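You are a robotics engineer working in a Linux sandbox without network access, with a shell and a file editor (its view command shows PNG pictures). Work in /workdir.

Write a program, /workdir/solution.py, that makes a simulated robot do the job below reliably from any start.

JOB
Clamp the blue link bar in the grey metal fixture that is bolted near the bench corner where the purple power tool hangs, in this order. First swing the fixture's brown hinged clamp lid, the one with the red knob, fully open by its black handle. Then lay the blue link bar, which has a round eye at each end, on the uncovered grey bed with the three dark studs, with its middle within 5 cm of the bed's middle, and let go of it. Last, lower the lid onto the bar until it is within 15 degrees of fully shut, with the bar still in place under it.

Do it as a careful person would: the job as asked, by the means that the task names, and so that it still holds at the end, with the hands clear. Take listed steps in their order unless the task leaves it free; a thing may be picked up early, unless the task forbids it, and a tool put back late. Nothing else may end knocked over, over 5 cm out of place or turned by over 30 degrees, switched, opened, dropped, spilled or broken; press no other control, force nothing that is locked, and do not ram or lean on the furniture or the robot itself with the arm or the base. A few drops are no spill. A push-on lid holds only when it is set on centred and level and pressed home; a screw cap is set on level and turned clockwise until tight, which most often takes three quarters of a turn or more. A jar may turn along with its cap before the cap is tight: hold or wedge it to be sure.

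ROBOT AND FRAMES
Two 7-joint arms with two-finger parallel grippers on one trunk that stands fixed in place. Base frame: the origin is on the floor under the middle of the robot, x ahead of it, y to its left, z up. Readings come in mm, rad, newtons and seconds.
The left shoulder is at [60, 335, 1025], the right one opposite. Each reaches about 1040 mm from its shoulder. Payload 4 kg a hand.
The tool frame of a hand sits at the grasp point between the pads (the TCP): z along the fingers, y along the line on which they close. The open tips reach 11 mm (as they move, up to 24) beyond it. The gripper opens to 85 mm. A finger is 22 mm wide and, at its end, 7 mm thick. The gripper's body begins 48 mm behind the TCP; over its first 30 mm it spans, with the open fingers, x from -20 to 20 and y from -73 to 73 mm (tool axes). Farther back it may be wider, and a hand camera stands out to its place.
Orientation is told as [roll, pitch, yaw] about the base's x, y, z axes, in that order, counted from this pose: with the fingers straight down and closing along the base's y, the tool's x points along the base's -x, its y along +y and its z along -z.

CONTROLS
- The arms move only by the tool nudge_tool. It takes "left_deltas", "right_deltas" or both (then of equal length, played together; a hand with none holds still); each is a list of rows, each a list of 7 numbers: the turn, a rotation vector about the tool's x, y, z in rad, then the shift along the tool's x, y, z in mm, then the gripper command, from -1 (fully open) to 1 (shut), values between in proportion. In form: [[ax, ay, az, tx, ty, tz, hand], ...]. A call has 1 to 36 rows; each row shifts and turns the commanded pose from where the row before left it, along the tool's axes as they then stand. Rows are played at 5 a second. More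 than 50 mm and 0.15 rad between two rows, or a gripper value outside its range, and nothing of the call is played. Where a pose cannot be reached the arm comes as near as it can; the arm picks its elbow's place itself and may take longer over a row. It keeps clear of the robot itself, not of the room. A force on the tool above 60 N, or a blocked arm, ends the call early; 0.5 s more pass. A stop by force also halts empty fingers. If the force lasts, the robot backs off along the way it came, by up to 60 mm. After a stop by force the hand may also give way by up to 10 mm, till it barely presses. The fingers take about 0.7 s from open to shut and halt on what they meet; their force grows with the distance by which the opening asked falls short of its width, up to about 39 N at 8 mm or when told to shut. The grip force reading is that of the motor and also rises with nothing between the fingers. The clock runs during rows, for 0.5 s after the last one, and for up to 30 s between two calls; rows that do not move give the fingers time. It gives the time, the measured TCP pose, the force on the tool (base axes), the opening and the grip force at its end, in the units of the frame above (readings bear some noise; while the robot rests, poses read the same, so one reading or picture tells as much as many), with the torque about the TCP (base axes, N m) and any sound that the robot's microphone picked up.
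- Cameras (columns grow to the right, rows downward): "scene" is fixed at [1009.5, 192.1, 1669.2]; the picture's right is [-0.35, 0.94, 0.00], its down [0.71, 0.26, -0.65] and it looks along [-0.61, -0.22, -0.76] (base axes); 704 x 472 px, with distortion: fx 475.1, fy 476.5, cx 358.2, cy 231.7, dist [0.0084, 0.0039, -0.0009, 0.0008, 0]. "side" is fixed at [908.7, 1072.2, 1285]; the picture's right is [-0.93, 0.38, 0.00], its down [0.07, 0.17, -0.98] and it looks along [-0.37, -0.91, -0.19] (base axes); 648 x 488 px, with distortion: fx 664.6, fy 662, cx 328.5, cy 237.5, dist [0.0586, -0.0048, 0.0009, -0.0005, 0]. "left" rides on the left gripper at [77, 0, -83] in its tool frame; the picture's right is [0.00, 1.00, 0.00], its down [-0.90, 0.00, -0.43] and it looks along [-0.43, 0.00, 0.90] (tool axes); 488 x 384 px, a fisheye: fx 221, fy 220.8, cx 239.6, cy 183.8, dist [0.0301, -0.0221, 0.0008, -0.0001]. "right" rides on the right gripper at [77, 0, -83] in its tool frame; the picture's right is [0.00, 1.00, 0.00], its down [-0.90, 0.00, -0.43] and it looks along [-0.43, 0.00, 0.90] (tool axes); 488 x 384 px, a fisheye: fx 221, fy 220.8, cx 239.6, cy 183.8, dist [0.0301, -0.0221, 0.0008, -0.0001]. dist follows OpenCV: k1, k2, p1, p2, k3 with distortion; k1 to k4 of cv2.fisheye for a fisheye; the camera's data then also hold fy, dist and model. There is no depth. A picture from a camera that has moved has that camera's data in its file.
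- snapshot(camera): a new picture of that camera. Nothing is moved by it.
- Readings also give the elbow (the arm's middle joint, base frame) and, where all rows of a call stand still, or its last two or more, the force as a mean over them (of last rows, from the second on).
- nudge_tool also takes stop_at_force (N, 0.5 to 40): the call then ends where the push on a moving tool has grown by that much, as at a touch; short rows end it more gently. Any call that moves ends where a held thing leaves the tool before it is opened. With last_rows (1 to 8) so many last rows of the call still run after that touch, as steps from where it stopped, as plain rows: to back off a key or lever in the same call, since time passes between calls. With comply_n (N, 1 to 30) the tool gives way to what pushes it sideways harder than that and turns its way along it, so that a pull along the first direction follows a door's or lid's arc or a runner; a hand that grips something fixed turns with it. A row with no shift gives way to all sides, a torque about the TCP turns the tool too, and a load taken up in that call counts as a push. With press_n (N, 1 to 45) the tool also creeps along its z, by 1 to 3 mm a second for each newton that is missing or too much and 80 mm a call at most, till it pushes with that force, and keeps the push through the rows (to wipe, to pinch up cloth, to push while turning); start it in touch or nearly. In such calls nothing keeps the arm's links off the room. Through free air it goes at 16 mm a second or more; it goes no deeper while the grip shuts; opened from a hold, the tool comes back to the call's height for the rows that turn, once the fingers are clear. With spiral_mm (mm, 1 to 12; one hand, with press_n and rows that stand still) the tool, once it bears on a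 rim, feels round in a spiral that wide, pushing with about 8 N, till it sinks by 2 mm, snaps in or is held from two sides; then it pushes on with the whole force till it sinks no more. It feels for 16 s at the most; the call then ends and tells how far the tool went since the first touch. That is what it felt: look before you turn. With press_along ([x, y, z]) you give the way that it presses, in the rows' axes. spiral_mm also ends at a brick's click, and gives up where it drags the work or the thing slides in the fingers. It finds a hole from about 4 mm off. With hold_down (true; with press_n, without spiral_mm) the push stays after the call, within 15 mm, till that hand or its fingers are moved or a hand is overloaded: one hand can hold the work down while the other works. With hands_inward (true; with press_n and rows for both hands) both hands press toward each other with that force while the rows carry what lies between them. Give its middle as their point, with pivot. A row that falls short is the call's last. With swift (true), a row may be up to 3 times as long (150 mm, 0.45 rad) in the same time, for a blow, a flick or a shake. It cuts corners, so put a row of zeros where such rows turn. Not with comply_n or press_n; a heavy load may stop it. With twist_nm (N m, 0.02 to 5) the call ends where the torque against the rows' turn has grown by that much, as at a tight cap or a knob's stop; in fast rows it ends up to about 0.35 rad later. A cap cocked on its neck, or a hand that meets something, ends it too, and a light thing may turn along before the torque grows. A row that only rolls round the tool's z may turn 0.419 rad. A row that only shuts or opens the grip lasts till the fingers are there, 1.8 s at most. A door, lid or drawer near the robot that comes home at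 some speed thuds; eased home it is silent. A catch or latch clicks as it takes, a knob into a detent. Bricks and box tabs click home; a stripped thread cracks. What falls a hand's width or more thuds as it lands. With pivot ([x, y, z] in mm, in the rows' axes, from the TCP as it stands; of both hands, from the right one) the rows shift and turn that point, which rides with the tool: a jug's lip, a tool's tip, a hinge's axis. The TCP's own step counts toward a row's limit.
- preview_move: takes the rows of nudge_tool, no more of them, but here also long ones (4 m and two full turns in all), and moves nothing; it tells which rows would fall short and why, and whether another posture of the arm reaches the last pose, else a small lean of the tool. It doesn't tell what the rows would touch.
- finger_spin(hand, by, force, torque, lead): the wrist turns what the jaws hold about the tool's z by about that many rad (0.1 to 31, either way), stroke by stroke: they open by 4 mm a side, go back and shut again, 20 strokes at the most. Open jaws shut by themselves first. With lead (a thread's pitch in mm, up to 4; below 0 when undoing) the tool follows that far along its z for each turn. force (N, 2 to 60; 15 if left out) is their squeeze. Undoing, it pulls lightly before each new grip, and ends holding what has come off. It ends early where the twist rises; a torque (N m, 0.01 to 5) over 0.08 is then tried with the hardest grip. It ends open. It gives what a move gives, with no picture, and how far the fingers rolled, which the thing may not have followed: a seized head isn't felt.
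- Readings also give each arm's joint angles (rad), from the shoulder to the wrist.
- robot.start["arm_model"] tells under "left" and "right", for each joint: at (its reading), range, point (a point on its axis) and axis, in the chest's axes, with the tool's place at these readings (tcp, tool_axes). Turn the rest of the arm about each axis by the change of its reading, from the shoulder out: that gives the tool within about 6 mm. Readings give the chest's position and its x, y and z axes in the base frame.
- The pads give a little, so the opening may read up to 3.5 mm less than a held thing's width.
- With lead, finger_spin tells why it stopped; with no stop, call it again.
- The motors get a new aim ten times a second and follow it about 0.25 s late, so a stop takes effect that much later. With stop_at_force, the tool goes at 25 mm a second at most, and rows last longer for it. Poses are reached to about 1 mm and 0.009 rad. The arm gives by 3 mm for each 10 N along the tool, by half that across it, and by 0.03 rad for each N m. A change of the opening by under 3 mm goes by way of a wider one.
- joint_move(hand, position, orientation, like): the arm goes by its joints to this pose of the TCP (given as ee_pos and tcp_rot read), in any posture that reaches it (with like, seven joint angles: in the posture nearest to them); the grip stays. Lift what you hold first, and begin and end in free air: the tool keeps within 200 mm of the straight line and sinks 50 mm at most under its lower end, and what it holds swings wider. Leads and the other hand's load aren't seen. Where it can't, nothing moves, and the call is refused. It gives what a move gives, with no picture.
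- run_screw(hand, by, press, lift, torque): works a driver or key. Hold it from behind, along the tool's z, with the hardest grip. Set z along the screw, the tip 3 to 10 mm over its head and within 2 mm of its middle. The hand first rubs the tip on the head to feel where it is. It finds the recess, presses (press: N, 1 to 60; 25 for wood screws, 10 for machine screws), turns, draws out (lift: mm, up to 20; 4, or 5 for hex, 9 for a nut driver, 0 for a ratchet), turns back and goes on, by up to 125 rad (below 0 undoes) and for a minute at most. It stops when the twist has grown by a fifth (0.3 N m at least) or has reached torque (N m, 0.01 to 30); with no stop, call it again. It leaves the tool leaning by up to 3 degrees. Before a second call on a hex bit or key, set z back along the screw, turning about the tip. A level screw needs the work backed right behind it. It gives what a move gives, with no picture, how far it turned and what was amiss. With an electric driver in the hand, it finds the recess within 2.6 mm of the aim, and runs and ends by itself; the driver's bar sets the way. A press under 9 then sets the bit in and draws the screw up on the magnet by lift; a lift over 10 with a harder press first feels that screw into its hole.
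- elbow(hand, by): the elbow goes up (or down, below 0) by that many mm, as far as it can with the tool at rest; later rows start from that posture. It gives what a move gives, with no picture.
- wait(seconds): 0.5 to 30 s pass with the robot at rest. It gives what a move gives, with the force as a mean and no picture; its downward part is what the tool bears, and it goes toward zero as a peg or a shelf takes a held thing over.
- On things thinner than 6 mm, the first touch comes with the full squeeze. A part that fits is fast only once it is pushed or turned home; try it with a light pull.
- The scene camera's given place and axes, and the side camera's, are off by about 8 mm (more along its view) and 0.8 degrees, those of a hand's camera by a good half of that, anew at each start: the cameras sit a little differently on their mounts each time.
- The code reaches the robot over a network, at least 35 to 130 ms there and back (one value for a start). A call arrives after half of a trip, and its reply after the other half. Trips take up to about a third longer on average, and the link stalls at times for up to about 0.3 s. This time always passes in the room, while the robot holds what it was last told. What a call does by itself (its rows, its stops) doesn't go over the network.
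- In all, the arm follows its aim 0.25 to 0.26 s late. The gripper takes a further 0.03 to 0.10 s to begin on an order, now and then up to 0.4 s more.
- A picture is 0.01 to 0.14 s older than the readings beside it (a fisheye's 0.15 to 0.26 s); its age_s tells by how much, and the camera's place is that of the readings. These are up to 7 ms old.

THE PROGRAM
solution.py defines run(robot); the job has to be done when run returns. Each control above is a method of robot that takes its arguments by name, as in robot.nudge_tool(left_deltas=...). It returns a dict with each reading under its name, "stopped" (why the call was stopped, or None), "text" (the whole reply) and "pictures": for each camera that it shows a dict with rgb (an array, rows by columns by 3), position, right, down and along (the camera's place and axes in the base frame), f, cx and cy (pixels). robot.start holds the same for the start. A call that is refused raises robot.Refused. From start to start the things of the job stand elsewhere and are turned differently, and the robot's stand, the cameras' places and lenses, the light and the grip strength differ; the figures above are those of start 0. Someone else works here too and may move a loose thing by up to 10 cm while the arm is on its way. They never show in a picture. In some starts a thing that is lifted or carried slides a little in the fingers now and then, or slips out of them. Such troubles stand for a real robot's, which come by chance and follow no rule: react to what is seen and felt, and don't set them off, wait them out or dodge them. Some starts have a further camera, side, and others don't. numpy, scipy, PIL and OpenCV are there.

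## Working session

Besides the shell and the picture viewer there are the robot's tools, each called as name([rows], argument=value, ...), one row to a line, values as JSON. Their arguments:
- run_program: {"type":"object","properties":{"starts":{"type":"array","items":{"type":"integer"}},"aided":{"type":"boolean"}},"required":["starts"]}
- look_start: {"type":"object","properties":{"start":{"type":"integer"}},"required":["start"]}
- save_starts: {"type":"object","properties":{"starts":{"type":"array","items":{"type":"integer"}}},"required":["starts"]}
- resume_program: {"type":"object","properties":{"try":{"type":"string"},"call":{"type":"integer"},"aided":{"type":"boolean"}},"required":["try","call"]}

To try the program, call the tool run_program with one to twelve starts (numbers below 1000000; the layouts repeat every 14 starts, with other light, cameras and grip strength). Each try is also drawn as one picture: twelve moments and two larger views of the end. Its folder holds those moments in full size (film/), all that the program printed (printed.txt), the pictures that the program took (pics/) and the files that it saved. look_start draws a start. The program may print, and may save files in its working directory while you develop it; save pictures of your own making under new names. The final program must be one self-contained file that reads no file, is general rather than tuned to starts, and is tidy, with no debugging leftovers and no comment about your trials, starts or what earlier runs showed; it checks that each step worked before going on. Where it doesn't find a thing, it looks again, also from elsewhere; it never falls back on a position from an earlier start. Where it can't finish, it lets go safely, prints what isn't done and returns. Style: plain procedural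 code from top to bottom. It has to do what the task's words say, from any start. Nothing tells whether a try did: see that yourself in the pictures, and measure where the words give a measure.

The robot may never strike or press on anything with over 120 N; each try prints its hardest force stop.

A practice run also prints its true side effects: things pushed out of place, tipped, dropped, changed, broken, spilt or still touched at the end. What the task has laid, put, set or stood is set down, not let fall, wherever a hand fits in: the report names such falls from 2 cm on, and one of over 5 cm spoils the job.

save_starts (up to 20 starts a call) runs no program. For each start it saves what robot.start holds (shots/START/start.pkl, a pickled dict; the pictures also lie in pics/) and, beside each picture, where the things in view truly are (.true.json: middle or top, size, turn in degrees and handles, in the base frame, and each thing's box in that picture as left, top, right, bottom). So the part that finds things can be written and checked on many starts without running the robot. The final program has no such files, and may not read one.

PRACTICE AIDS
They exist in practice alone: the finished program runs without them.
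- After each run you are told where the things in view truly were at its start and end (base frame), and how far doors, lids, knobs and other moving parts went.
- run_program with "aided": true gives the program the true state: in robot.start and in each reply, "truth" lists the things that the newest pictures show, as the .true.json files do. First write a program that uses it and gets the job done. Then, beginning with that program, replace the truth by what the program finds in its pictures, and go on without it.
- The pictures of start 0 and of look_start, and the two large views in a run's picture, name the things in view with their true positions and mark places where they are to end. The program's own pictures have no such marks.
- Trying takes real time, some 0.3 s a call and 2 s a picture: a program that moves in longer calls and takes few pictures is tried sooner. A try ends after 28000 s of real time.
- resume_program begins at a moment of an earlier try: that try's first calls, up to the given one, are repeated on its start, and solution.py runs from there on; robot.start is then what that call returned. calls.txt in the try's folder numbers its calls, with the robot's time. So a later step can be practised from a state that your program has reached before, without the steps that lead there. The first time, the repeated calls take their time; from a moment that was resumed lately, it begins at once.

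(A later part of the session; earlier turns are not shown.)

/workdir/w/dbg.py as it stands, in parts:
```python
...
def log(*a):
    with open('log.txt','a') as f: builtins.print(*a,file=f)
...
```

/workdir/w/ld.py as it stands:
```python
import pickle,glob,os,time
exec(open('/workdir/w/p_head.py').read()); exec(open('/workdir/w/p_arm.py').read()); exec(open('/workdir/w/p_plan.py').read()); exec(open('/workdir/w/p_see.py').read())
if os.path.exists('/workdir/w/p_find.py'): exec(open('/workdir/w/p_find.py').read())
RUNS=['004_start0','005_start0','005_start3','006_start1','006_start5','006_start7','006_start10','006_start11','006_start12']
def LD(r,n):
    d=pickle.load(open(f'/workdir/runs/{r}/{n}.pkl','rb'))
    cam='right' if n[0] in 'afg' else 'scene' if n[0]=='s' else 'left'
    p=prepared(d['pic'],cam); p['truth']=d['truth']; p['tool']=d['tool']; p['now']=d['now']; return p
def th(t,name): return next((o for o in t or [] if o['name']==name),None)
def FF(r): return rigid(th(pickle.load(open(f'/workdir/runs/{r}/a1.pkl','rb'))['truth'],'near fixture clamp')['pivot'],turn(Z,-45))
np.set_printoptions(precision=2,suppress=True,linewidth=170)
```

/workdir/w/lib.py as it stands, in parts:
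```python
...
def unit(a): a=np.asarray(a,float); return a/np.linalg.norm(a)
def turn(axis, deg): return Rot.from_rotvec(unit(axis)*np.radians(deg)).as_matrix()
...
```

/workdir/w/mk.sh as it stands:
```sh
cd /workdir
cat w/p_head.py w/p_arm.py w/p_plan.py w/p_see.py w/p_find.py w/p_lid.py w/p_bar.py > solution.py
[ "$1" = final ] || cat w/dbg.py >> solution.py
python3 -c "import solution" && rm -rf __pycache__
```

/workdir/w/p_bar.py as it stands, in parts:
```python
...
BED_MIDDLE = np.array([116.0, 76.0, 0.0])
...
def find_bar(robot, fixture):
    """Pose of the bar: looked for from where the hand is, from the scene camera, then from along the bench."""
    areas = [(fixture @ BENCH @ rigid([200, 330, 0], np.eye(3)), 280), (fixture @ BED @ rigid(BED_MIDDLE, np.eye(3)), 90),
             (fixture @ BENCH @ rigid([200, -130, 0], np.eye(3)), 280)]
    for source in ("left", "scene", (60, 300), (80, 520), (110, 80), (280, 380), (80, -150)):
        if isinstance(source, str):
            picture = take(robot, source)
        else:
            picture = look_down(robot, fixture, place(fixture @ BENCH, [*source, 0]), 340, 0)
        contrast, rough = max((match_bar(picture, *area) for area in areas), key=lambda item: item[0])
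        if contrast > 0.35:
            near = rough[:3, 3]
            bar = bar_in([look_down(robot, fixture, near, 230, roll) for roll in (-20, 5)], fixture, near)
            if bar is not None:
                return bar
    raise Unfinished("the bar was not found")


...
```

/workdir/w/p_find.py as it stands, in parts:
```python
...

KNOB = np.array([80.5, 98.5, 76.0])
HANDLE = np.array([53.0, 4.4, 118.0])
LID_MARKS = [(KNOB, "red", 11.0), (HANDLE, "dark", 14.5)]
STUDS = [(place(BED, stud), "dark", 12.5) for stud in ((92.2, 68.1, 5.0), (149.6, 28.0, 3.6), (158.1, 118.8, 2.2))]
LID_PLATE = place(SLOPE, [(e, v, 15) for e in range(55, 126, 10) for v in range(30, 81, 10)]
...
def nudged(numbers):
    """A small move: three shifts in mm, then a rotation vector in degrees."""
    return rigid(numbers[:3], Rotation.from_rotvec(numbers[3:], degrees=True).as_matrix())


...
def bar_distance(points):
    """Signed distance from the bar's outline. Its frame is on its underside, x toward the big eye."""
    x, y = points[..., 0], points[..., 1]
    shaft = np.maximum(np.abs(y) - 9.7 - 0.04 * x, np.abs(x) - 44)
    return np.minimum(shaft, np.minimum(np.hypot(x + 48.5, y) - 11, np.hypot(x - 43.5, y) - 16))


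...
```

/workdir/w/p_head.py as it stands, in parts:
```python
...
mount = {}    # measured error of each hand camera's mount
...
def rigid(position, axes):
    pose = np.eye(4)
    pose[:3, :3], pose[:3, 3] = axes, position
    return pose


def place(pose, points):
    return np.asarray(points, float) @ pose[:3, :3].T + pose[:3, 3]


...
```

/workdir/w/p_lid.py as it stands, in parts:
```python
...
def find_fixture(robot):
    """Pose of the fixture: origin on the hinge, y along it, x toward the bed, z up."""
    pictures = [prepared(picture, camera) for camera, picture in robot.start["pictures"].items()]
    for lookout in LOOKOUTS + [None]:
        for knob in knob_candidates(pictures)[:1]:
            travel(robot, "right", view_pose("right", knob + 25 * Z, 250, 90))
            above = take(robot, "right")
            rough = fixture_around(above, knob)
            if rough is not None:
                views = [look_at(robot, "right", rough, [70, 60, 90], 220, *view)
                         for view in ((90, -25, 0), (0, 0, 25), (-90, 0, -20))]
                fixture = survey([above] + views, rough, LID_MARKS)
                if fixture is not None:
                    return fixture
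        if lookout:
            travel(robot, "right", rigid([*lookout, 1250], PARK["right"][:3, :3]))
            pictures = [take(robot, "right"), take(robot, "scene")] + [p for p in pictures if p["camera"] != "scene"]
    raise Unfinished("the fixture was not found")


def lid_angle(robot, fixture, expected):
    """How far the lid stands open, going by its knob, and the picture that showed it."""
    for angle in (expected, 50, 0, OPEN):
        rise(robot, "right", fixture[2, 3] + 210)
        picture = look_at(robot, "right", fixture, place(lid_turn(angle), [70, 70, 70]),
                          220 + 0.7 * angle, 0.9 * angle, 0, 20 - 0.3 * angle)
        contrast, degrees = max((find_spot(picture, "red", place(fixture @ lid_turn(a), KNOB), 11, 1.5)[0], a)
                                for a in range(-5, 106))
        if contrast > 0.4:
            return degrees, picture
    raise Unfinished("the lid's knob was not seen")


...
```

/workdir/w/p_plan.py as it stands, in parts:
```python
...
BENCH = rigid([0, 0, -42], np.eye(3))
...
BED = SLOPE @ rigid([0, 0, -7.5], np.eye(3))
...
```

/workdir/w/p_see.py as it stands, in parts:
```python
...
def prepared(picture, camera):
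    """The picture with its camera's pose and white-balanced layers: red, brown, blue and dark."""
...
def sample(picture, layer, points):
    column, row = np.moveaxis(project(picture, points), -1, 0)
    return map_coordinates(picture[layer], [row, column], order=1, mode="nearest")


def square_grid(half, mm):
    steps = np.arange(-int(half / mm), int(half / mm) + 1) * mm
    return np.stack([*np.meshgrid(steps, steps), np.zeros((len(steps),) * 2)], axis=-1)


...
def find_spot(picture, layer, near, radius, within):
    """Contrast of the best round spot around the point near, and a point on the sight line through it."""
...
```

View /workdir/runs/007_start12/film.png

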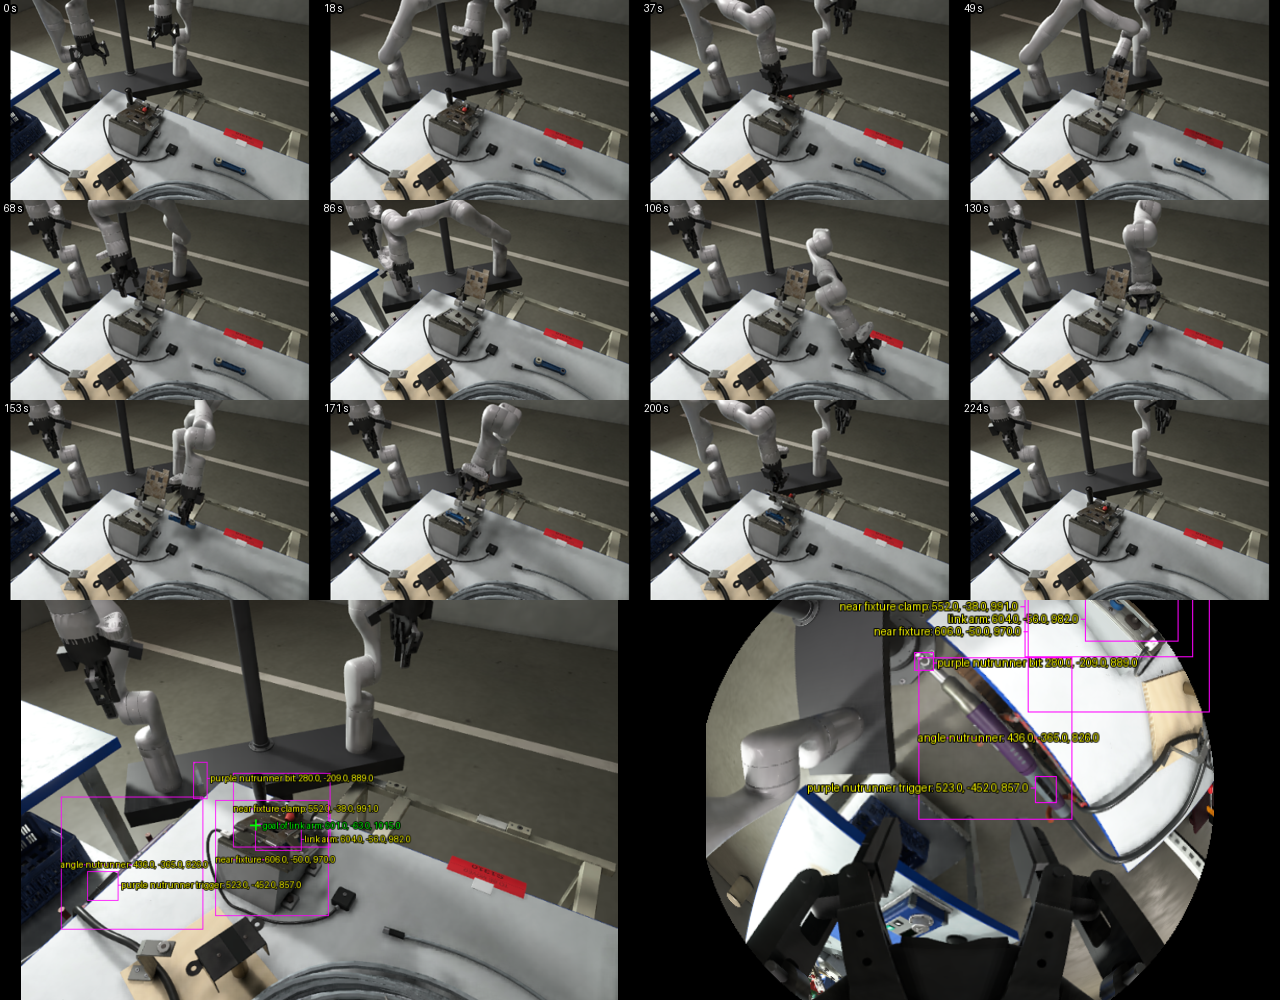

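```bash
cd /workdir; grep -n "snap\|^MATCH" runs/007_start12/log.txt | cut -c1-120 | head -30; cat >> w/ld.py <<'E'
def LP(r,n,usemount=False):
    d=pickle.load(open(f'/workdir/runs/{r}/p{n:03d}.pkl','rb'))
    mount.clear()
    if usemount: mount.update(d['mount'])
    p=prepared(d['pic'],d['cam']); p['truth']=d['truth']; p['tool']=d['tool']; return p
def snaps(r): return [int(f[-7:-4]) for f in sorted(glob.glob(f'/workdir/runs/{r}/p[0-9]*.pkl'))]
def FP(r):
    for n in snaps(r):
        t=th(pickle.load(open(f'/workdir/runs/{r}/p{n:03d}.pkl','rb'))['truth'],'near fixture clamp')
        if t: return rigid(t['pivot'],turn(Z,-45))
E
cat > w/t11.py <<'E'
exec(open('/workdir/w/ld.py').read())
import sys
R=[os.path.basename(x) for a in sys.argv[1:] for x in sorted(glob.glob('runs/'+a))]
marks=LID_MARKS+STUDS; obs=[]
for ri,r in enumerate(R):
    F=FP(r); P=[LP(r,n) for n in snaps(r)[:12]]
    for hand,ks in (('right',(0,1)),('left',(2,3,4))):
        for i,p in enumerate([p for p in P if p['camera']==hand][:4]):
            for k in ks:
                c,q=find_spot(p,marks[k][1],place(F,marks[k][0]),marks[k][2],12)
                obs.append((ri*2+(hand=='left'),k,F,p['pose'],unit(place(np.linalg.inv(p['pose']),q)),i,c))
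def res(x,full=False):
    M=x[:15].reshape(5,3); E=x[15:].reshape(-1,6); out=[]
    S=[nudged(e) for e in E]
    for m,k,F,pose,d,n,_ in obs:
        c=place(np.linalg.inv(pose@S[m]),place(F,M[k])); out.append((c-d*(c@d))[:2])
    if full: return np.array(out)
    return np.concatenate([np.ravel(out),(E/[3,3,6,.5,.5,.5]).ravel()])
s=least_squares(res,np.r_[np.ravel([m[0] for m in marks]),np.zeros(12*len(R))],loss='cauchy',f_scale=1.5)
M=s.x[:15].reshape(5,3); print(M[:2]); print(place(np.linalg.inv(BED),M[2:])); print(s.x[15:].reshape(-1,12))
E=res(s.x,True)
for k in range(5):
    print(k,' | '.join(f"{np.mean([e for e,o in zip(E,obs) if o[1]==k and o[5]==i],0).round(1)} c{np.min([o[6] for o in obs if o[1]==k and o[5]==i]):.2f}" for i in range(4)))
E
python3 w/t11.py '007_*'; python3 - <<'E'
exec(open('/workdir/w/ld.py').read())
r='007_start12'; S=snaps(r)
ims=[LP(r,n)['rgb'][:,:,::-1] for n in S[:12]]
ims=[cv2.resize(i,(366,288)) for i in ims]
cv2.imwrite('w/o.png',np.vstack([np.hstack(ims[i:i+4]) for i in range(0,12,4)]))
E
```

```text
6:  #5 snap right
9:  #7 snap right
11:  #9 snap right
13:  #11 snap right
40:  #35 snap right
46:  #40 snap left
48:  #42 snap left
50:  #44 snap left
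52:  #46 snap left
54:  #47 snap left
55:MATCH_BAR (0.19, [[468.0, 41.9, 898.1] yaw50.3 tilt0.0]F[-57.0, 55.0, -39.0]) 
56:MATCH_BAR (0.04, [[565.5, -152.4, 986.4] yaw44.3 tilt20.0]F[149.0, -15.0, 50.0]) 
57:MATCH_BAR (0.44, [[361.9, -313.3, 898.1] yaw122.3 tilt0.0]F[116.0, -273.0, -39.0]) 
59:  #49 snap left
63:  #53 snap left
64:MATCH_BAR (0.17, [[325.5, -404.8, 898.1] yaw44.3 tilt0.0]F[155.0, -363.0, -39.0]) 
65:MATCH_BAR (0.38, [[368.2, -377.0, 994.7] yaw38.7 tilt20.0]F[166.0, -314.0, 58.0]) 
71:  #54 snap scene
72:MATCH_BAR (0.66, [[887.9, 267.4, 898.1] yaw56.3 tilt0.0]F[83.0, 510.0, -39.0]) 
73:MATCH_BAR (0.01, [[540.6, -92.6, 964.5] yaw-52.1 tilt20.0]F[89.0, 10.0, 28.0]) 
74:MATCH_BAR (0.43, [[469.2, -448.9, 898.1] yaw20.3 tilt0.0]F[288.0, -294.0, -39.0]) 
76:  #56 snap left
78:  #58 snap left
79:MATCH_BAR (0.76, [[884.7, 236.4, 898.1] yaw-135.7 tilt0.0]F[103.0, 486.0, -39.0]) 
84:MATCH_BAR (0.50, [[871.4, 249.9, 959.4] yaw-135.7 tilt20.0]F[84.0, 486.0, 23.0]) 
94:  #62 snap left
98:  #64 snap left
104:  #68 snap left
110:  #71 snap left
117:  #75 snap left
[[ 80.93  99.    70.71]
 [ 53.7    2.28 109.61]]
[[ 92.01  68.72  -0.35]
 [149.71  27.48   0.28]
 [159.78 118.44   0.63]]
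[[ -1.62   0.66  -0.28  -0.07  -0.19  -0.    -3.98   1.44   3.34  -0.46   0.05  -0.27]
 [  0.02   5.06   0.56  -0.5   -0.06  -0.05  -5.25   3.56   0.93   0.06  -0.04   0.11]
 [ -1.28   1.   -12.73  -0.02  -0.25   0.05   3.4    4.89   2.45  -0.11   0.02   0.09]]
0 [-1.1 -0.2] c0.79 | [0.6 0.3] c0.77 | [ 0.  -0.2] c0.83 | [0.3 0.1] c0.78
1 [-0.3 -0.3] c1.03 | [ 0.3 -0. ] c1.14 | [0.1 0.8] c0.79 | [-1. -0.] c0.87
2 [-0.2 -0.4] c0.75 | [-0.3  0.3] c0.77 | [ 0.2 -0.1] c0.75 | [-0.1  0.3] c0.67
3 [-0.2 -0.1] c0.67 | [-0.   0.2] c0.60 | [ 0.  -0.1] c0.54 | [-0.1  0.1] c0.62
4 [ 0.3 -0.1] c0.55 | [-0.3 -0.1] c0.57 | [-0.3  0.3] c0.58 | [0.6 0.3] c0.52
```

View /workdir/w/o.png

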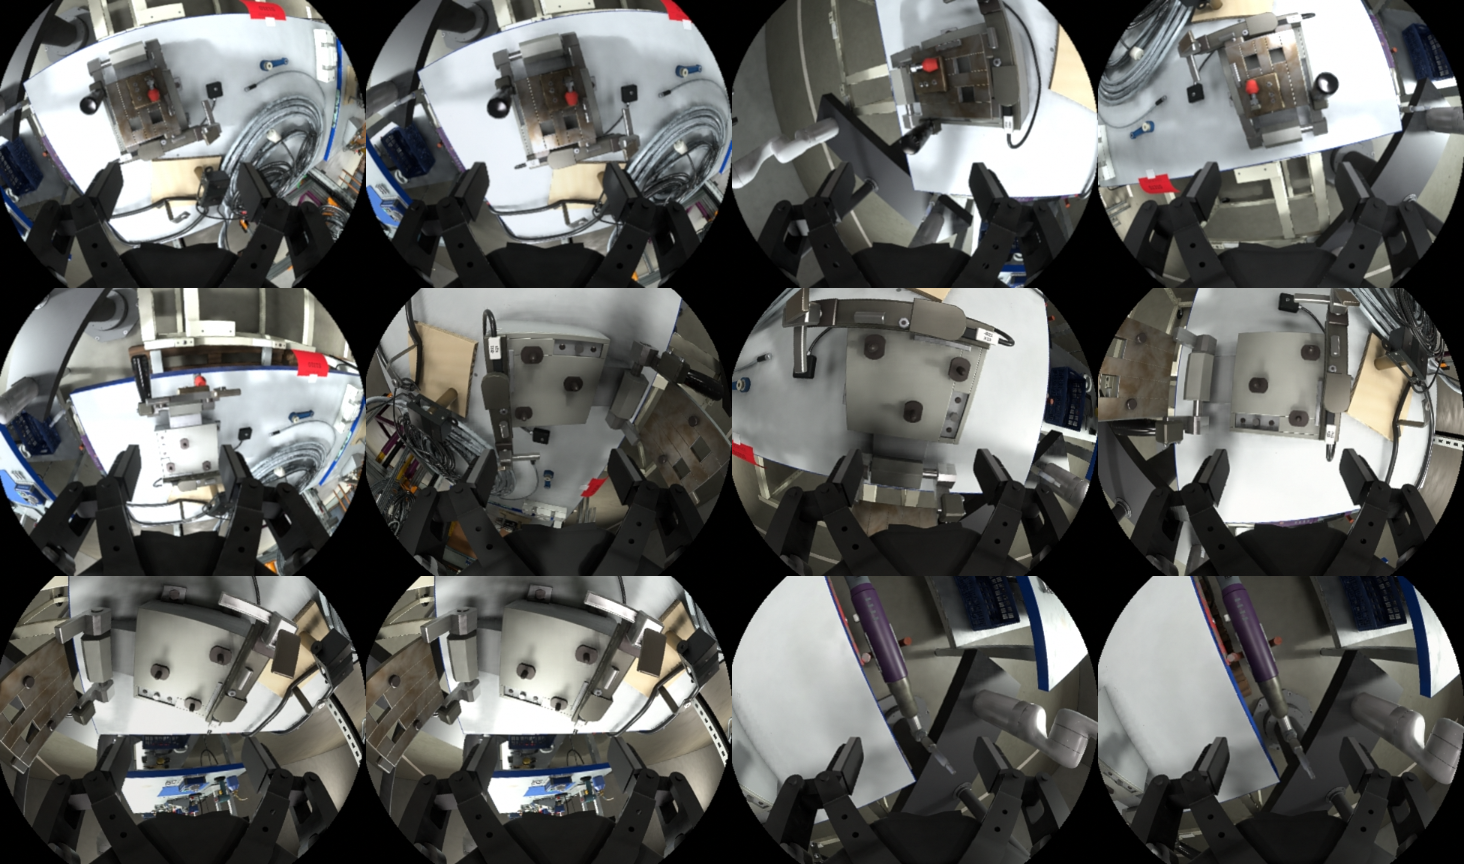

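```bash
cd /workdir; python3 - <<'E'
def sub(f,a,b):
    s=open(f).read(); assert s.count(a)==1,(f,a,s.count(a)); open(f,'w').write(s.replace(a,b))
sub('w/p_find.py','[80.5, 98.5, 76.0]','[80.9, 99.0, 70.7]')
sub('w/p_find.py','[53.0, 4.4, 118.0]','[53.7, 2.3, 109.6]')
sub('w/p_find.py','((92.2, 68.1, 5.0), (149.6, 28.0, 3.6), (158.1, 118.8, 2.2))','((92.0, 68.7, 0), (149.7, 27.5, 0), (159.8, 118.4, 0))')
sub('w/p_lid.py','((90, -25, 0), (0, 0, 25), (-90, 0, -20))','((90, -25, 0), (0, -15, 10), (-90, 0, -20), (-90, -10, 20))')
sub('w/p_lid.py','220 + 0.7 * angle, 0.9 * angle, 0, 20 - 0.3 * angle)','220 + 0.7 * angle, 0.9 * angle, 0, 20 - 0.42 * angle)')
sub('w/p_bar.py','''    areas = [(fixture @ BENCH @ rigid([200, 330, 0], np.eye(3)), 280), (fixture @ BED @ rigid(BED_MIDDLE, np.eye(3)), 90),
             (fixture @ BENCH @ rigid([200, -130, 0], np.eye(3)), 280)]
''','''    areas = [(fixture @ plane @ rigid(middle, np.eye(3)), half)
             for plane, middle, half in ((BENCH, [180, 390, 0], 250), (BED, BED_MIDDLE, 90), (BENCH, [70, -30, 0], 130))]
''')
sub('w/p_bar.py','(280, 380), (80, -150))','(280, 380), (80, -60))')
E
bash w/mk.sh; sed -i 's/for i in range(4)))/for i in range(5 if k<2 else 4)))/; s/if p\[.camera.\]==hand\]\[:4\]/if p["camera"]==hand][:5 if hand=="right" else 4]/' w/t11.py
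cat > w/sum.sh <<'E'
for d in /workdir/runs/$1; do echo "== $d"; grep -E "^(FIND_FIX|SURVEY|LID_A|BAR_IN|CARRY F|PICK_BAR F|STILL_THERE F|SWING_LID F|DRAG|CHOOSE_GRASP None|FIXTURE_AROUND None)|left the tool|blocked|out of reach" $d/log.txt | sed -E "s/\{.*//; s/\.0\b//g; s/, /,/g; s/F\[-?0,-?0,-?0\]//" | cut -c1-150; done
E
```

```text
(no output)
```

run_program(starts=[102,104,106,107,111,114], aided=true)

```text
start 102: the program ran to its end; ended at 169 s after 115 calls; force stops 0; side effects: none; picture: runs/008_start102/film.png
truly, at the start (base frame, mm): near fixture clamp middle [518.0, -4.0, 988.0], turned to -0.0 degrees (shut 0.0, open 95.0); link arm middle [609.0, 167.0, 907.0], turned 23.0 degrees; near fixture middle [571.0, -15.0, 970.0], turned -45.0 degrees; purple nutrunner bit middle [245.0, -174.0, 889.0], turned to 0.0 degrees (shut 0.0, open 360.0); sensor lead middle [659.0, -92.0, 931.0]; near fixture swing stop middle [676.0, 12.0, 1043.0], turned to -90.0 degrees (shut -90.0, open 0.0); angle nutrunner middle [400.0, -330.0, 826.0], turned -45.0 degrees; purple nutrunner trigger middle [488.0, -417.0, 857.0], turned to -0.0 degrees (shut 0.0, open 8.0); black sensor bracket middle [808.0, -136.0, 1003.0], turned -45.0 degrees; blue link arm bush middle [649.0, 184.0, 920.0], slid to 0.0 (shut 0.0, open 10.0)
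truly, at the end (base frame, mm): near fixture clamp middle [514.0, 0.0, 995.0], turned to 6.7 degrees (shut 0.0, open 95.0); link arm middle [567.0, -22.0, 982.0], turned 44.0 degrees; near fixture middle [571.0, -15.0, 970.0], turned -45.0 degrees; purple nutrunner bit middle [245.0, -174.0, 889.0], turned to 0.0 degrees (shut 0.0, open 360.0); angle nutrunner middle [400.0, -330.0, 826.0], turned -45.0 degrees; purple nutrunner trigger middle [488.0, -417.0, 857.0], turned to -0.0 degrees (shut 0.0, open 8.0)
truly, parts that move: near fixture clamp turns from 0 (shut) to 95 (open) degrees: -0 at the start, -0 to 95 on the way, 6.7 at the end; purple nutrunner bit turns from 0 (shut) to 360 (open) degrees: 0 at the start, 0 to 0 on the way, 0 at the end; near fixture swing stop turns from -90 (shut) to 0 (open) degrees: -90 at the start, -90 to -90 on the way, -90 at the end; purple nutrunner trigger turns from 0 (shut) to 8 (open) degrees: -0 at the start, -0 to -0 on the way, -0 at the end; blue link arm bush slides from 0 (shut) to 10 (open) mm: 0 at the start, 0 to 0 on the way, 0 at the end
Done: the lid rests on the bar, about 7 degrees from fully shut.

start 104: the program ran to its end; ended at 177 s after 114 calls; force stops 0; side effects: none; picture: runs/008_start104/film.png
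truly, at the start (base frame, mm): near fixture clamp middle [589.0, -75.0, 988.0], turned to -0.0 degrees (shut 0.0, open 95.0); link arm middle [688.0, 131.0, 907.0], turned -17.0 degrees; near fixture middle [641.0, -85.0, 970.0], turned -45.0 degrees; purple nutrunner bit middle [316.0, -244.0, 889.0], turned to 0.0 degrees (shut 0.0, open 360.0)
truly, at the end (base frame, mm): near fixture clamp middle [585.0, -71.0, 995.0], turned to 6.6 degrees (shut 0.0, open 95.0); link arm middle [638.0, -92.0, 982.0], turned 46.0 degrees; near fixture middle [641.0, -85.0, 970.0], turned -45.0 degrees; purple nutrunner bit middle [316.0, -244.0, 889.0], turned to 0.0 degrees (shut 0.0, open 360.0); angle nutrunner middle [471.0, -400.0, 826.0], turned -45.0 degrees; purple nutrunner trigger middle [558.0, -487.0, 857.0], turned to -0.0 degrees (shut 0.0, open 8.0)
truly, parts that move: near fixture clamp turns from 0 (shut) to 95 (open) degrees: -0 at the start, -0 to 95 on the way, 6.6 at the end; purple nutrunner bit turns from 0 (shut) to 360 (open) degrees: 0 at the start, 0 to 0 on the way, 0 at the end; near fixture swing stop turns from -90 (shut) to 0 (open) degrees: -90 at the start, -90 to -90 on the way, -90 at the end; blue link arm bush slides from 0 (shut) to 10 (open) mm: 0 at the start, 0 to 0 on the way, 0 at the end; purple nutrunner trigger turns from 0 (shut) to 8 (open) degrees: -0 at the start, -0 to -0 on the way, -0 at the end
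Done: the lid rests on the bar, about 7 degrees from fully shut.

start 106: the program ran to its end; ended at 178 s after 116 calls; force stops 0; side effects: none; picture: runs/008_start106/film.png
truly, at the start (base frame, mm): near fixture clamp middle [554.0, -39.0, 988.0], turned to -0.0 degrees (shut 0.0, open 95.0); link arm middle [707.0, 180.0, 907.0], turned 140.0 degrees; near fixture middle [606.0, -50.0, 970.0], turned -45.0 degrees; purple nutrunner bit middle [280.0, -209.0, 889.0], turned to 0.0 degrees (shut 0.0, open 360.0); near fixture swing stop middle [712.0, -23.0, 1043.0], turned to -90.0 degrees (shut -90.0, open 0.0); sensor lead middle [694.0, -128.0, 931.0]; angle nutrunner middle [436.0, -365.0, 826.0], turned -45.0 degrees; blue link arm bush middle [674.0, 207.0, 920.0], slid to 0.0 (shut 0.0, open 10.0)
truly, at the end (base frame, mm): near fixture clamp middle [552.0, -38.0, 991.0], turned to 2.9 degrees (shut 0.0, open 95.0); link arm middle [605.0, -54.0, 981.0], turned 45.0 degrees; near fixture middle [606.0, -50.0, 970.0], turned -45.0 degrees; purple nutrunner bit middle [280.0, -209.0, 889.0], turned to 0.0 degrees (shut 0.0, open 360.0); angle nutrunner middle [436.0, -365.0, 826.0], turned -45.0 degrees; purple nutrunner trigger middle [523.0, -452.0, 857.0], turned to -0.0 degrees (shut 0.0, open 8.0)
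truly, parts that move: near fixture clamp turns from 0 (shut) to 95 (open) degrees: -0 at the start, -0 to 95 on the way, 2.9 at the end; purple nutrunner bit turns from 0 (shut) to 360 (open) degrees: 0 at the start, 0 to 0 on the way, 0 at the end; near fixture swing stop turns from -90 (shut) to 0 (open) degrees: -90 at the start, -90 to -90 on the way, -90 at the end; blue link arm bush slides from 0 (shut) to 10 (open) mm: 0 at the start, 0 to 0 on the way, 0 at the end; purple nutrunner trigger turns from 0 (shut) to 8 (open) degrees: -0 at the start, -0 to -0 on the way, -0 at the end
Done: the lid rests on the bar, about 3 degrees from fully shut.

start 107: the program ran to its end; ended at 447 s after 271 calls; force stops 0; side effects: none; picture: runs/008_start107/film.png
truly, at the start (base frame, mm): near fixture clamp middle [554.0, -39.0, 988.0], turned to -0.0 degrees (shut 0.0, open 95.0); link arm middle [811.0, 209.0, 907.0], turned 31.0 degrees; near fixture middle [606.0, -50.0, 970.0], turned -45.0 degrees; purple nutrunner bit middle [280.0, -209.0, 889.0], turned to 0.0 degrees (shut 0.0, open 360.0); near fixture swing stop middle [712.0, -23.0, 1043.0], turned to -90.0 degrees (shut -90.0, open 0.0); sensor lead middle [694.0, -128.0, 931.0]
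truly, at the end (base frame, mm): near fixture clamp middle [552.0, -38.0, 991.0], turned to 2.9 degrees (shut 0.0, open 95.0); link arm middle [604.0, -55.0, 981.0], turned 46.0 degrees; near fixture middle [606.0, -50.0, 970.0], turned -45.0 degrees; near fixture swing stop middle [712.0, -23.0, 1043.0], turned to -90.0 degrees (shut -90.0, open 0.0); blue link arm bush middle [630.0, -21.0, 993.0], slid to 0.1 (shut 0.0, open 10.0); sensor lead middle [694.0, -128.0, 931.0]; black sensor bracket middle [843.0, -171.0, 1003.0], turned -45.0 degrees; plywood jig middle [835.0, -244.0, 961.0], turned -45.0 degrees; purple nutrunner bit middle [280.0, -209.0, 889.0], turned to 0.0 degrees (shut 0.0, open 360.0)
truly, parts that move: near fixture clamp turns from 0 (shut) to 95 (open) degrees: -0 at the start, -0 to 95 on the way, 2.9 at the end; purple nutrunner bit turns from 0 (shut) to 360 (open) degrees: 0 at the start, 0 to 0 on the way, 0 at the end; near fixture swing stop turns from -90 (shut) to 0 (open) degrees: -90 at the start, -90 to -90 on the way, -90 at the end; purple nutrunner trigger turns from 0 (shut) to 8 (open) degrees: -0 at the start, -0 to -0 on the way, -0 at the end; blue link arm bush slides from 0 (shut) to 10 (open) mm: 0 at the start, 0 to 0.1 on the way, 0.1 at the end
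Not done: lowering the lid onto the bar (the lid did not come to rest on the bar).

start 111: the program ran to its end; ended at 182 s after 114 calls; force stops 0; side effects: none; picture: runs/008_start111/film.png
truly, at the start (base frame, mm): near fixture clamp middle [589.0, -75.0, 988.0], turned to -0.0 degrees (shut 0.0, open 95.0); link arm middle [781.0, 146.0, 907.0], turned -71.0 degrees; near fixture middle [641.0, -85.0, 970.0], turned -45.0 degrees; purple nutrunner bit middle [316.0, -244.0, 889.0], turned to 0.0 degrees (shut 0.0, open 360.0); near fixture swing stop middle [747.0, -59.0, 1043.0], turned to -90.0 degrees (shut -90.0, open 0.0); sensor lead middle [729.0, -163.0, 931.0]; angle nutrunner middle [471.0, -400.0, 826.0], turned -45.0 degrees
truly, at the end (base frame, mm): near fixture clamp middle [587.0, -73.0, 991.0], turned to 2.9 degrees (shut 0.0, open 95.0); link arm middle [639.0, -91.0, 981.0], turned 46.0 degrees; near fixture middle [641.0, -85.0, 970.0], turned -45.0 degrees; purple nutrunner bit middle [316.0, -244.0, 889.0], turned to 0.0 degrees (shut 0.0, open 360.0); angle nutrunner middle [471.0, -400.0, 826.0], turned -45.0 degrees; purple nutrunner trigger middle [558.0, -487.0, 857.0], turned to -0.0 degrees (shut 0.0, open 8.0)
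truly, parts that move: near fixture clamp turns from 0 (shut) to 95 (open) degrees: -0 at the start, -0 to 95 on the way, 2.9 at the end; purple nutrunner bit turns from 0 (shut) to 360 (open) degrees: 0 at the start, 0 to 0 on the way, 0 at the end; near fixture swing stop turns from -90 (shut) to 0 (open) degrees: -90 at the start, -90 to -90 on the way, -90 at the end; blue link arm bush slides from 0 (shut) to 10 (open) mm: 0 at the start, 0 to 0 on the way, 0 at the end; purple nutrunner trigger turns from 0 (shut) to 8 (open) degrees: -0 at the start, -0 to -0 on the way, -0 at the end
Done: the lid rests on the bar, about 3 degrees from fully shut.

start 114: the program ran to its end; ended at 231 s after 164 calls; force stops 0; side effects: none; picture: runs/008_start114/film.png
truly, at the start (base frame, mm): near fixture clamp middle [554.0, -40.0, 988.0], turned to -0.0 degrees (shut 0.0, open 95.0); link arm middle [750.0, 198.0, 907.0], turned 121.0 degrees; near fixture middle [606.0, -50.0, 970.0], turned -45.0 degrees; purple nutrunner bit middle [280.0, -209.0, 889.0], turned to 0.0 degrees (shut 0.0, open 360.0); blue link arm bush middle [728.0, 235.0, 920.0], slid to 0.0 (shut 0.0, open 10.0); near fixture swing stop middle [712.0, -24.0, 1043.0], turned to -90.0 degrees (shut -90.0, open 0.0)
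truly, at the end (base frame, mm): near fixture clamp middle [552.0, -38.0, 991.0], turned to 2.9 degrees (shut 0.0, open 95.0); link arm middle [603.0, -56.0, 982.0], turned 45.0 degrees; near fixture middle [606.0, -50.0, 970.0], turned -45.0 degrees; purple nutrunner bit middle [280.0, -209.0, 889.0], turned to 0.0 degrees (shut 0.0, open 360.0); angle nutrunner middle [436.0, -365.0, 826.0], turned -45.0 degrees; purple nutrunner trigger middle [523.0, -452.0, 857.0], turned to -0.0 degrees (shut 0.0, open 8.0)
truly, parts that move: near fixture clamp turns from 0 (shut) to 95 (open) degrees: -0 at the start, -0 to 95 on the way, 2.9 at the end; purple nutrunner bit turns from 0 (shut) to 360 (open) degrees: 0 at the start, 0 to 0 on the way, 0 at the end; blue link arm bush slides from 0 (shut) to 10 (open) mm: 0 at the start, 0 to 0 on the way, 0 at the end; near fixture swing stop turns from -90 (shut) to 0 (open) degrees: -90 at the start, -90 to -90 on the way, -90 at the end; purple nutrunner trigger turns from 0 (shut) to 8 (open) degrees: -0 at the start, -0 to -0 on the way, -0 at the end
Done: the lid rests on the bar, about 2 degrees from fully shut.
```

```bash
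cd /workdir; bash w/sum.sh '008_*'; python3 - <<'E'
exec(open('/workdir/w/ld.py').read())
import re
r='008_start107'
L=open(f'runs/{r}/log.txt').read().split('\n')
i=[k for k,l in enumerate(L) if l.startswith('LOWER_LID')][0]
S=[int(re.search(r'#(\d+)',l).group(1)) for l in L[:i] if 'snap' in l][-4:]
P=[LP(r,n,True) for n in S]
ims=[np.vstack([p['rgb'][20:260,120:370,::-1],np.repeat((p['blue'][20:260,120:370,None]*255).astype(np.uint8),3,2)]) for p in P]
cv2.imwrite('w/o.png',cv2.resize(np.hstack(ims),None,fx=1.5,fy=1.5,interpolation=cv2.INTER_CUBIC))
E
```

```text
== /workdir/runs/008_start102
SURVEY [[436.3,0.1,944.9] yaw-45.8 tilt0] 
FIND_FIXTURE [[436.3,0.1,944.9] yaw-45.8 tilt0] TRUE [[435,-1,942]]
LID_ANGLE (98,pic) TRUE [95]
SURVEY [[435.4,-2.3,943.1] yaw-44.6 tilt0]F[1,-2,-2] 
BAR_IN [[610.5,165.6,901.1] yaw22.9 tilt0]F[3,240,-44] TRUE [[609,167,907],23,0]
BAR_IN [[568.9,-25.6,975.7] yaw43.9 tilt20]F[111,77,31] TRUE [[567,-22,982],44,21]
LID_ANGLE (7,pic) TRUE [6.7]
== /workdir/runs/008_start104
SURVEY [[505.9,-70.3,943.4] yaw-45.8 tilt0] 
FIND_FIXTURE [[505.9,-70.3,943.4] yaw-45.8 tilt0] TRUE [[506,-71,942]]
LID_ANGLE (98,pic) TRUE [95]
SURVEY [[506.1,-72.5,941.1] yaw-44.7 tilt0]F[2,-1,-2] 
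BAR_IN [[687.7,129.5,899.1] yaw-16.6 tilt0]F[-16,270,-44] TRUE [[688,131,907],-17,0]
BAR_IN [[638.5,-95.3,973.2] yaw45.5 tilt20]F[110,78,30] TRUE [[638,-92,981],46,21]
LID_ANGLE (7,pic) TRUE [6.6]
== /workdir/runs/008_start106
SURVEY [[470.3,-34.8,945.4] yaw-45.6 tilt0] 
FIND_FIXTURE [[470.3,-34.8,945.4] yaw-45.6 tilt0] TRUE [[470,-36,942]]
LID_ANGLE (98,pic) TRUE [95]
SURVEY [[470.4,-37.8,941.9] yaw-44.3 tilt0]F[2,-2,-3] 
BAR_IN [[707.9,178.4,899.9] yaw140.5 tilt0]F[14,319,-45] TRUE [[707,180,907],140,0]
BAR_IN [[606,-57.3,974.2] yaw45.3 tilt20]F[111,81,29] TRUE [[605,-54,981],45,21]
LID_ANGLE (3,pic) TRUE [2.9]
== /workdir/runs/008_start107
SURVEY [[470.7,-35.2,942.2] yaw-45.5 tilt0] 
FIND_FIXTURE [[470.7,-35.2,942.2] yaw-45.5 tilt0] TRUE [[470,-36,942]]
LID_ANGLE (96,pic) TRUE [95]
SURVEY [[470.1,-36.9,943.2] yaw-44.8 tilt0]F[1,-2,1] 
BAR_IN [[811.5,207.1,901.2] yaw30.5 tilt0]F[66,413,-41] TRUE [[811,209,907],31,0]
BAR_IN [[604.3,-58.1,975.3] yaw45.9 tilt20]F[110,79,33] TRUE [[604,-55,981],46,21]
LID_ANGLE (4,pic) TRUE [2.9]
LID_ANGLE (96,pic) TRUE [95]
SURVEY [[469.6,-36.1,942] yaw-44.8 tilt0]F[-0,-1,-0] 
BAR_IN [[604.2,-57.8,974.4] yaw46.2 tilt20]F[110,79,32] TRUE [[604,-55,981],46,21]
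LID_ANGLE (4,pic) TRUE [2.9]
LID_ANGLE (96,pic) TRUE [95]
SURVEY [[470,-36.4,941] yaw-44.8 tilt0]F[0,-1,-1] 
BAR_IN [[604.3,-58.3,973.3] yaw46.2 tilt20]F[110,79,31] TRUE [[604,-55,981],46,21]
LID_ANGLE (3,pic) TRUE [2.9]
== /workdir/runs/008_start111
SURVEY [[506.7,-69.8,944.7] yaw-45.3 tilt0] 
FIND_FIXTURE [[506.7,-69.8,944.7] yaw-45.3 tilt0] TRUE [[506,-71,942]]
LID_ANGLE (97,pic) TRUE [95]
SURVEY [[506.7,-72,941.6] yaw-44.3 tilt0]F[2,-2,-3] 
BAR_IN [[782,146.9,899.6] yaw-71 tilt0]F[40,348,-45] TRUE [[781,146,907],-71,0]
BAR_IN [[640,-93.3,973.7] yaw46.2 tilt20]F[111,78,29] TRUE [[638,-91,981],46,21]
LID_ANGLE (3,pic) TRUE [2.9]
== /workdir/runs/008_start114
SURVEY [[470.2,-33,946.6] yaw-46 tilt0] 
FIND_FIXTURE [[470.2,-33,946.6] yaw-46 tilt0] TRUE [[470,-36,942]]
LID_ANGLE (98,pic) TRUE [95]
SURVEY [[470.7,-36.3,942.9] yaw-44.5 tilt0]F[3,-2,-4] 
BAR_IN [[751.1,197.9,900.9] yaw120.9 tilt0]F[29,362,-46] TRUE [[750,198,907],121,0]
  #71 l17 t103.2 p[30.9,317.5,4.4] F[0.1,-0.9,-1] w0 j85  ['stopped in row 12 (left hand): the held thing left the tool; the commanded pose is now the
CARRY False 
BAR_IN [[732.1,172.7,900.9] yaw95.9 tilt0]F[34,331,-46] TRUE [[732,172,907],96,0]
  #96 l5 t133.6 p[34,267.4,73.3] F[0.5,-0.6,0.1] w0.2 j108  ['stopped in row 5 (left hand): the held thing left the tool; the commanded pose is now th
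CARRY False 
BAR_IN [[700,130.5,900.9] yaw43.7 tilt0]F[42,279,-46] TRUE [[699,129,907],44,0]
BAR_IN [[604.7,-56.8,974.9] yaw44.9 tilt20]F[110,80,28] TRUE [[603,-56,982],45,21]
LID_ANGLE (2,pic) TRUE [2.9]
```

View /workdir/w/o.png

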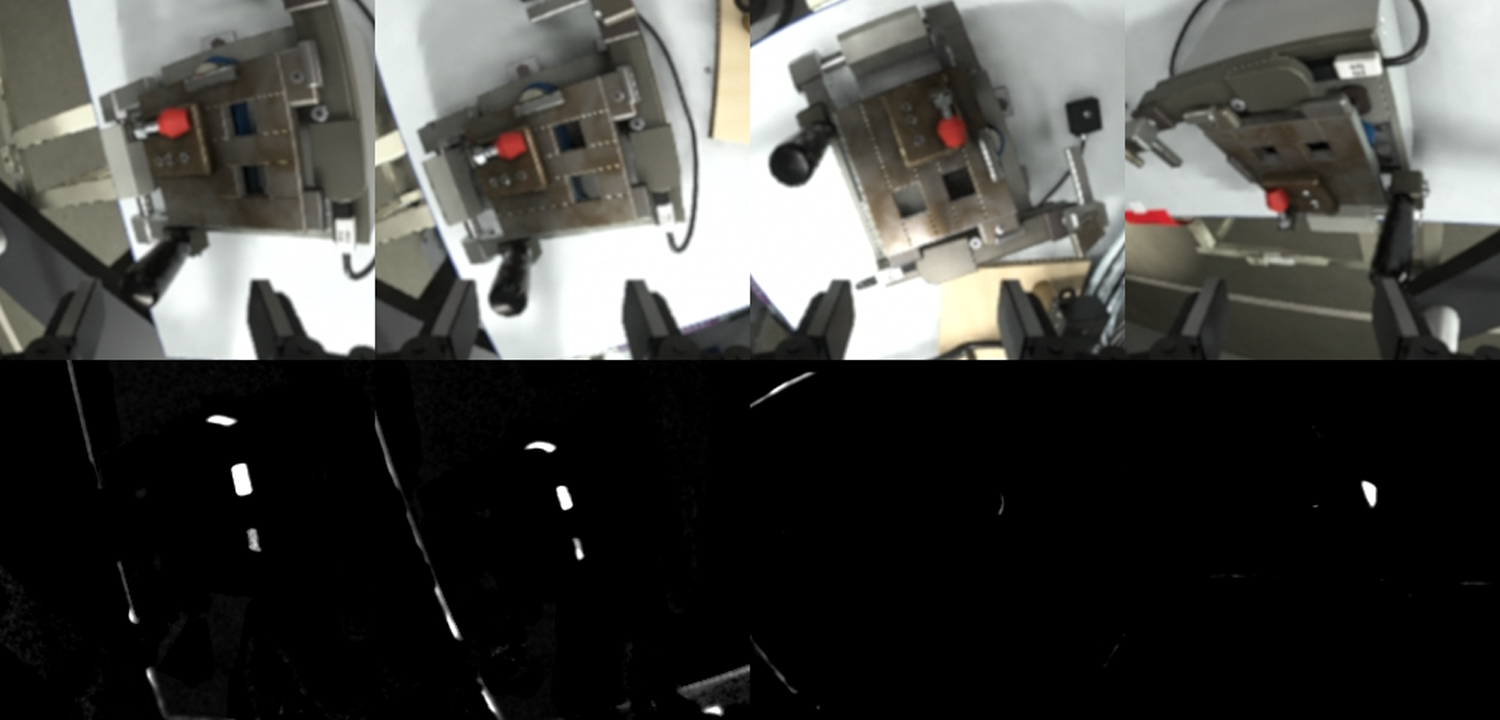

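```bash
cd /workdir; python3 w/t11.py '008_*'; cat > w/t12.py <<'E'
exec(open('/workdir/w/ld.py').read())
import sys
for r in [os.path.basename(x) for a in sys.argv[1:] for x in sorted(glob.glob('runs/'+a))]:
    S=snaps(r); F=FP(r); out=[]
    P=[p for p in (LP(r,n,True) for n in S[-4:]) if p['camera']=='right']
    b=th(P[-1]['truth'],'link arm') or th(P[0]['truth'],'link arm')
    c=place(np.linalg.inv(F@BED),b['centre']); Q=F@BED@rigid([c[0],c[1],0],turn(Z,b['yaw']+45))
    top=square_grid(64,2.0); top=place(Q,top[bar_distance(top)<3]+10*Z)
    print(r,[round(float(sample(p,'blue',top).mean()),3) for p in P],'empty',[round(float(sample(LP(r,n),'blue',top).mean()),3) for n in S[:5]])
E
python3 w/t12.py '007_*' '008_*'; grep -A14 "CARRY True" runs/008_start102/log.txt | tail -22 | cut -c1-140
```

```text
[[ 81.54  99.24  70.67]
 [ 53.31   4.67 113.8 ]]
[[ 92.43  68.82   0.03]
 [150.66  27.37   0.07]
 [160.28 119.48   0.32]]
[[ 1.02  1.58 -9.55 -0.07 -0.05  0.17 -2.93  2.71 -4.39 -0.02  0.06 -0.01]
 [ 0.33 -0.81 -0.96  0.1   0.2  -0.08 -3.92 -2.15 -0.92  0.19  0.04 -0.11]
 [ 2.01  2.15 -7.9  -0.13  0.22  0.01 -0.58 -0.14  4.82 -0.08  0.04  0.14]
 [ 1.16  4.09 -8.68 -0.07  0.11  0.19 -0.68 -3.34  5.54  0.22  0.22 -0.05]
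 [ 5.05  1.04 -1.32 -0.19 -0.02  0.26  1.86  2.02 -1.03 -0.65  0.16  0.19]
 [ 4.   -2.29  3.59  0.15  0.1  -0.13  5.98 -4.71 -3.64  0.18  0.42  0.09]]
0 [-0.6 -0.2] c0.76 | [0.9 0.1] c0.79 | [0.2 0.1] c0.79 | [ 0.2 -0.1] c0.79 | [-0.2  0.2] c0.79
1 [-0.4 -0.1] c0.90 | [0.4 0. ] c1.03 | [0.1 0.4] c1.12 | [-0.6  0.1] c0.71 | [0.2 0.1] c1.06
2 [ 0.1 -0.4] c0.73 | [-0.7  0. ] c0.73 | [0.2 0.1] c0.72 | [-0.1  0.4] c0.70
3 [ 0.3 -0.5] c0.63 | [-0.7 -0.3] c0.57 | [ 0.4 -0. ] c0.54 | [-0.3  0.4] c0.55
4 [ 0.7 -0.9] c0.54 | [-0.8 -0.2] c0.57 | [-0.3  0. ] c0.55 | [1.  0.6] c0.52
007_start0 [0.178] empty [0.0, 0.0, 0.0, 0.0, 0.0]
007_start12 [0.153] empty [0.0, 0.0, 0.0, 0.0, 0.0]
007_start7 [0.175] empty [0.0, 0.0, 0.0, 0.0, 0.0]
008_start102 [0.165] empty [0.0, 0.0, 0.0, 0.0, 0.0]
008_start104 [0.242] empty [0.0, 0.0, 0.0, 0.0, 0.0]
008_start106 [0.166] empty [0.0, 0.0, 0.0, 0.0, 0.0]
008_start107 [0.118, 0.113, 0.006, 0.018] empty [0.0, 0.0, 0.0, 0.0, 0.0]
008_start111 [0.161] empty [0.0, 0.0, 0.0, 0.0, 0.0]
008_start114 [0.166] empty [0.0, 0.0, 0.0, 0.0, 0.0]
CARRY True 
  #75 snap left
FIT_BAR (0.67, [[569.6, -23.5, 999.3] yaw44.9 tilt20.3]F[110.0, 79.0, 54.0]) 
HOLD_ON_BAR [[10.7, 0.1, 24.1] yaw0.7 tilt2.3]F[-297.0, -305.0, -921.0] 
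  #76 l1 t107.1 p[99.8, 90.7, 80.7] F[0.2, 0.3, -1.0] w21.1 j-57  
CARRY True 
  #77 l36 t110.0 p[107.8, 90.4, 57.4] F[0.7, 0.6, 0.6] w21.1 j-55 6 ['stopped in row 11 (left hand): the force on the tool changed by as muc
  #78 l36 t111.2 p[107.8, 90.6, 57.6] F[-0.2, -0.3, 0.6] w21.1 j-55 6 ['stopped in row 3 (left hand): the force on the tool changed by as mu
  #79 l1 t112.1 p[107.5, 91.4, 57.5] F[-0.6, 0.3, 0.3] w32.0 j-55  
  #80 l2 t113.1 p[107.5, 91.4, 57.6] F[0.5, -0.4, 0.0] w32.0 j-55  
  #81 l6 t114.8 p[93.3, 89.7, 95.2] F[1.2, -1.1, -0.2] w32.0 j-57  
  #82 snap left
MATCH_BAR (0.14, [[631.9, 0.4, 901.1] yaw15.4 tilt0.0]F[136.0, 140.0, -44.0]) 
MATCH_BAR (0.73, [[568.2, -23.9, 975.1] yaw45.4 tilt20.0]F[109.0, 78.0, 30.0]) 
MATCH_BAR (0.57, [[537.8, -92.1, 901.1] yaw-140.6 tilt0.0]F[137.0, 8.0, -44.0]) 
  #83 l12 t118.2 p[71.4, 120.8, 163.5] F[-0.6, -0.9, -0.7] w32.0 j12  
  #84 snap left
  #85 l4 t119.8 p[82.2, 59.0, 170.9] F[0.2, 0.5, 0.2] w32.0 j5  
  #86 snap left
MATCH_BAR (0.63, [[517.5, -49.6, 901.1] yaw-128.6 tilt0.0]F[92.0, 23.0, -44.0]) 
```

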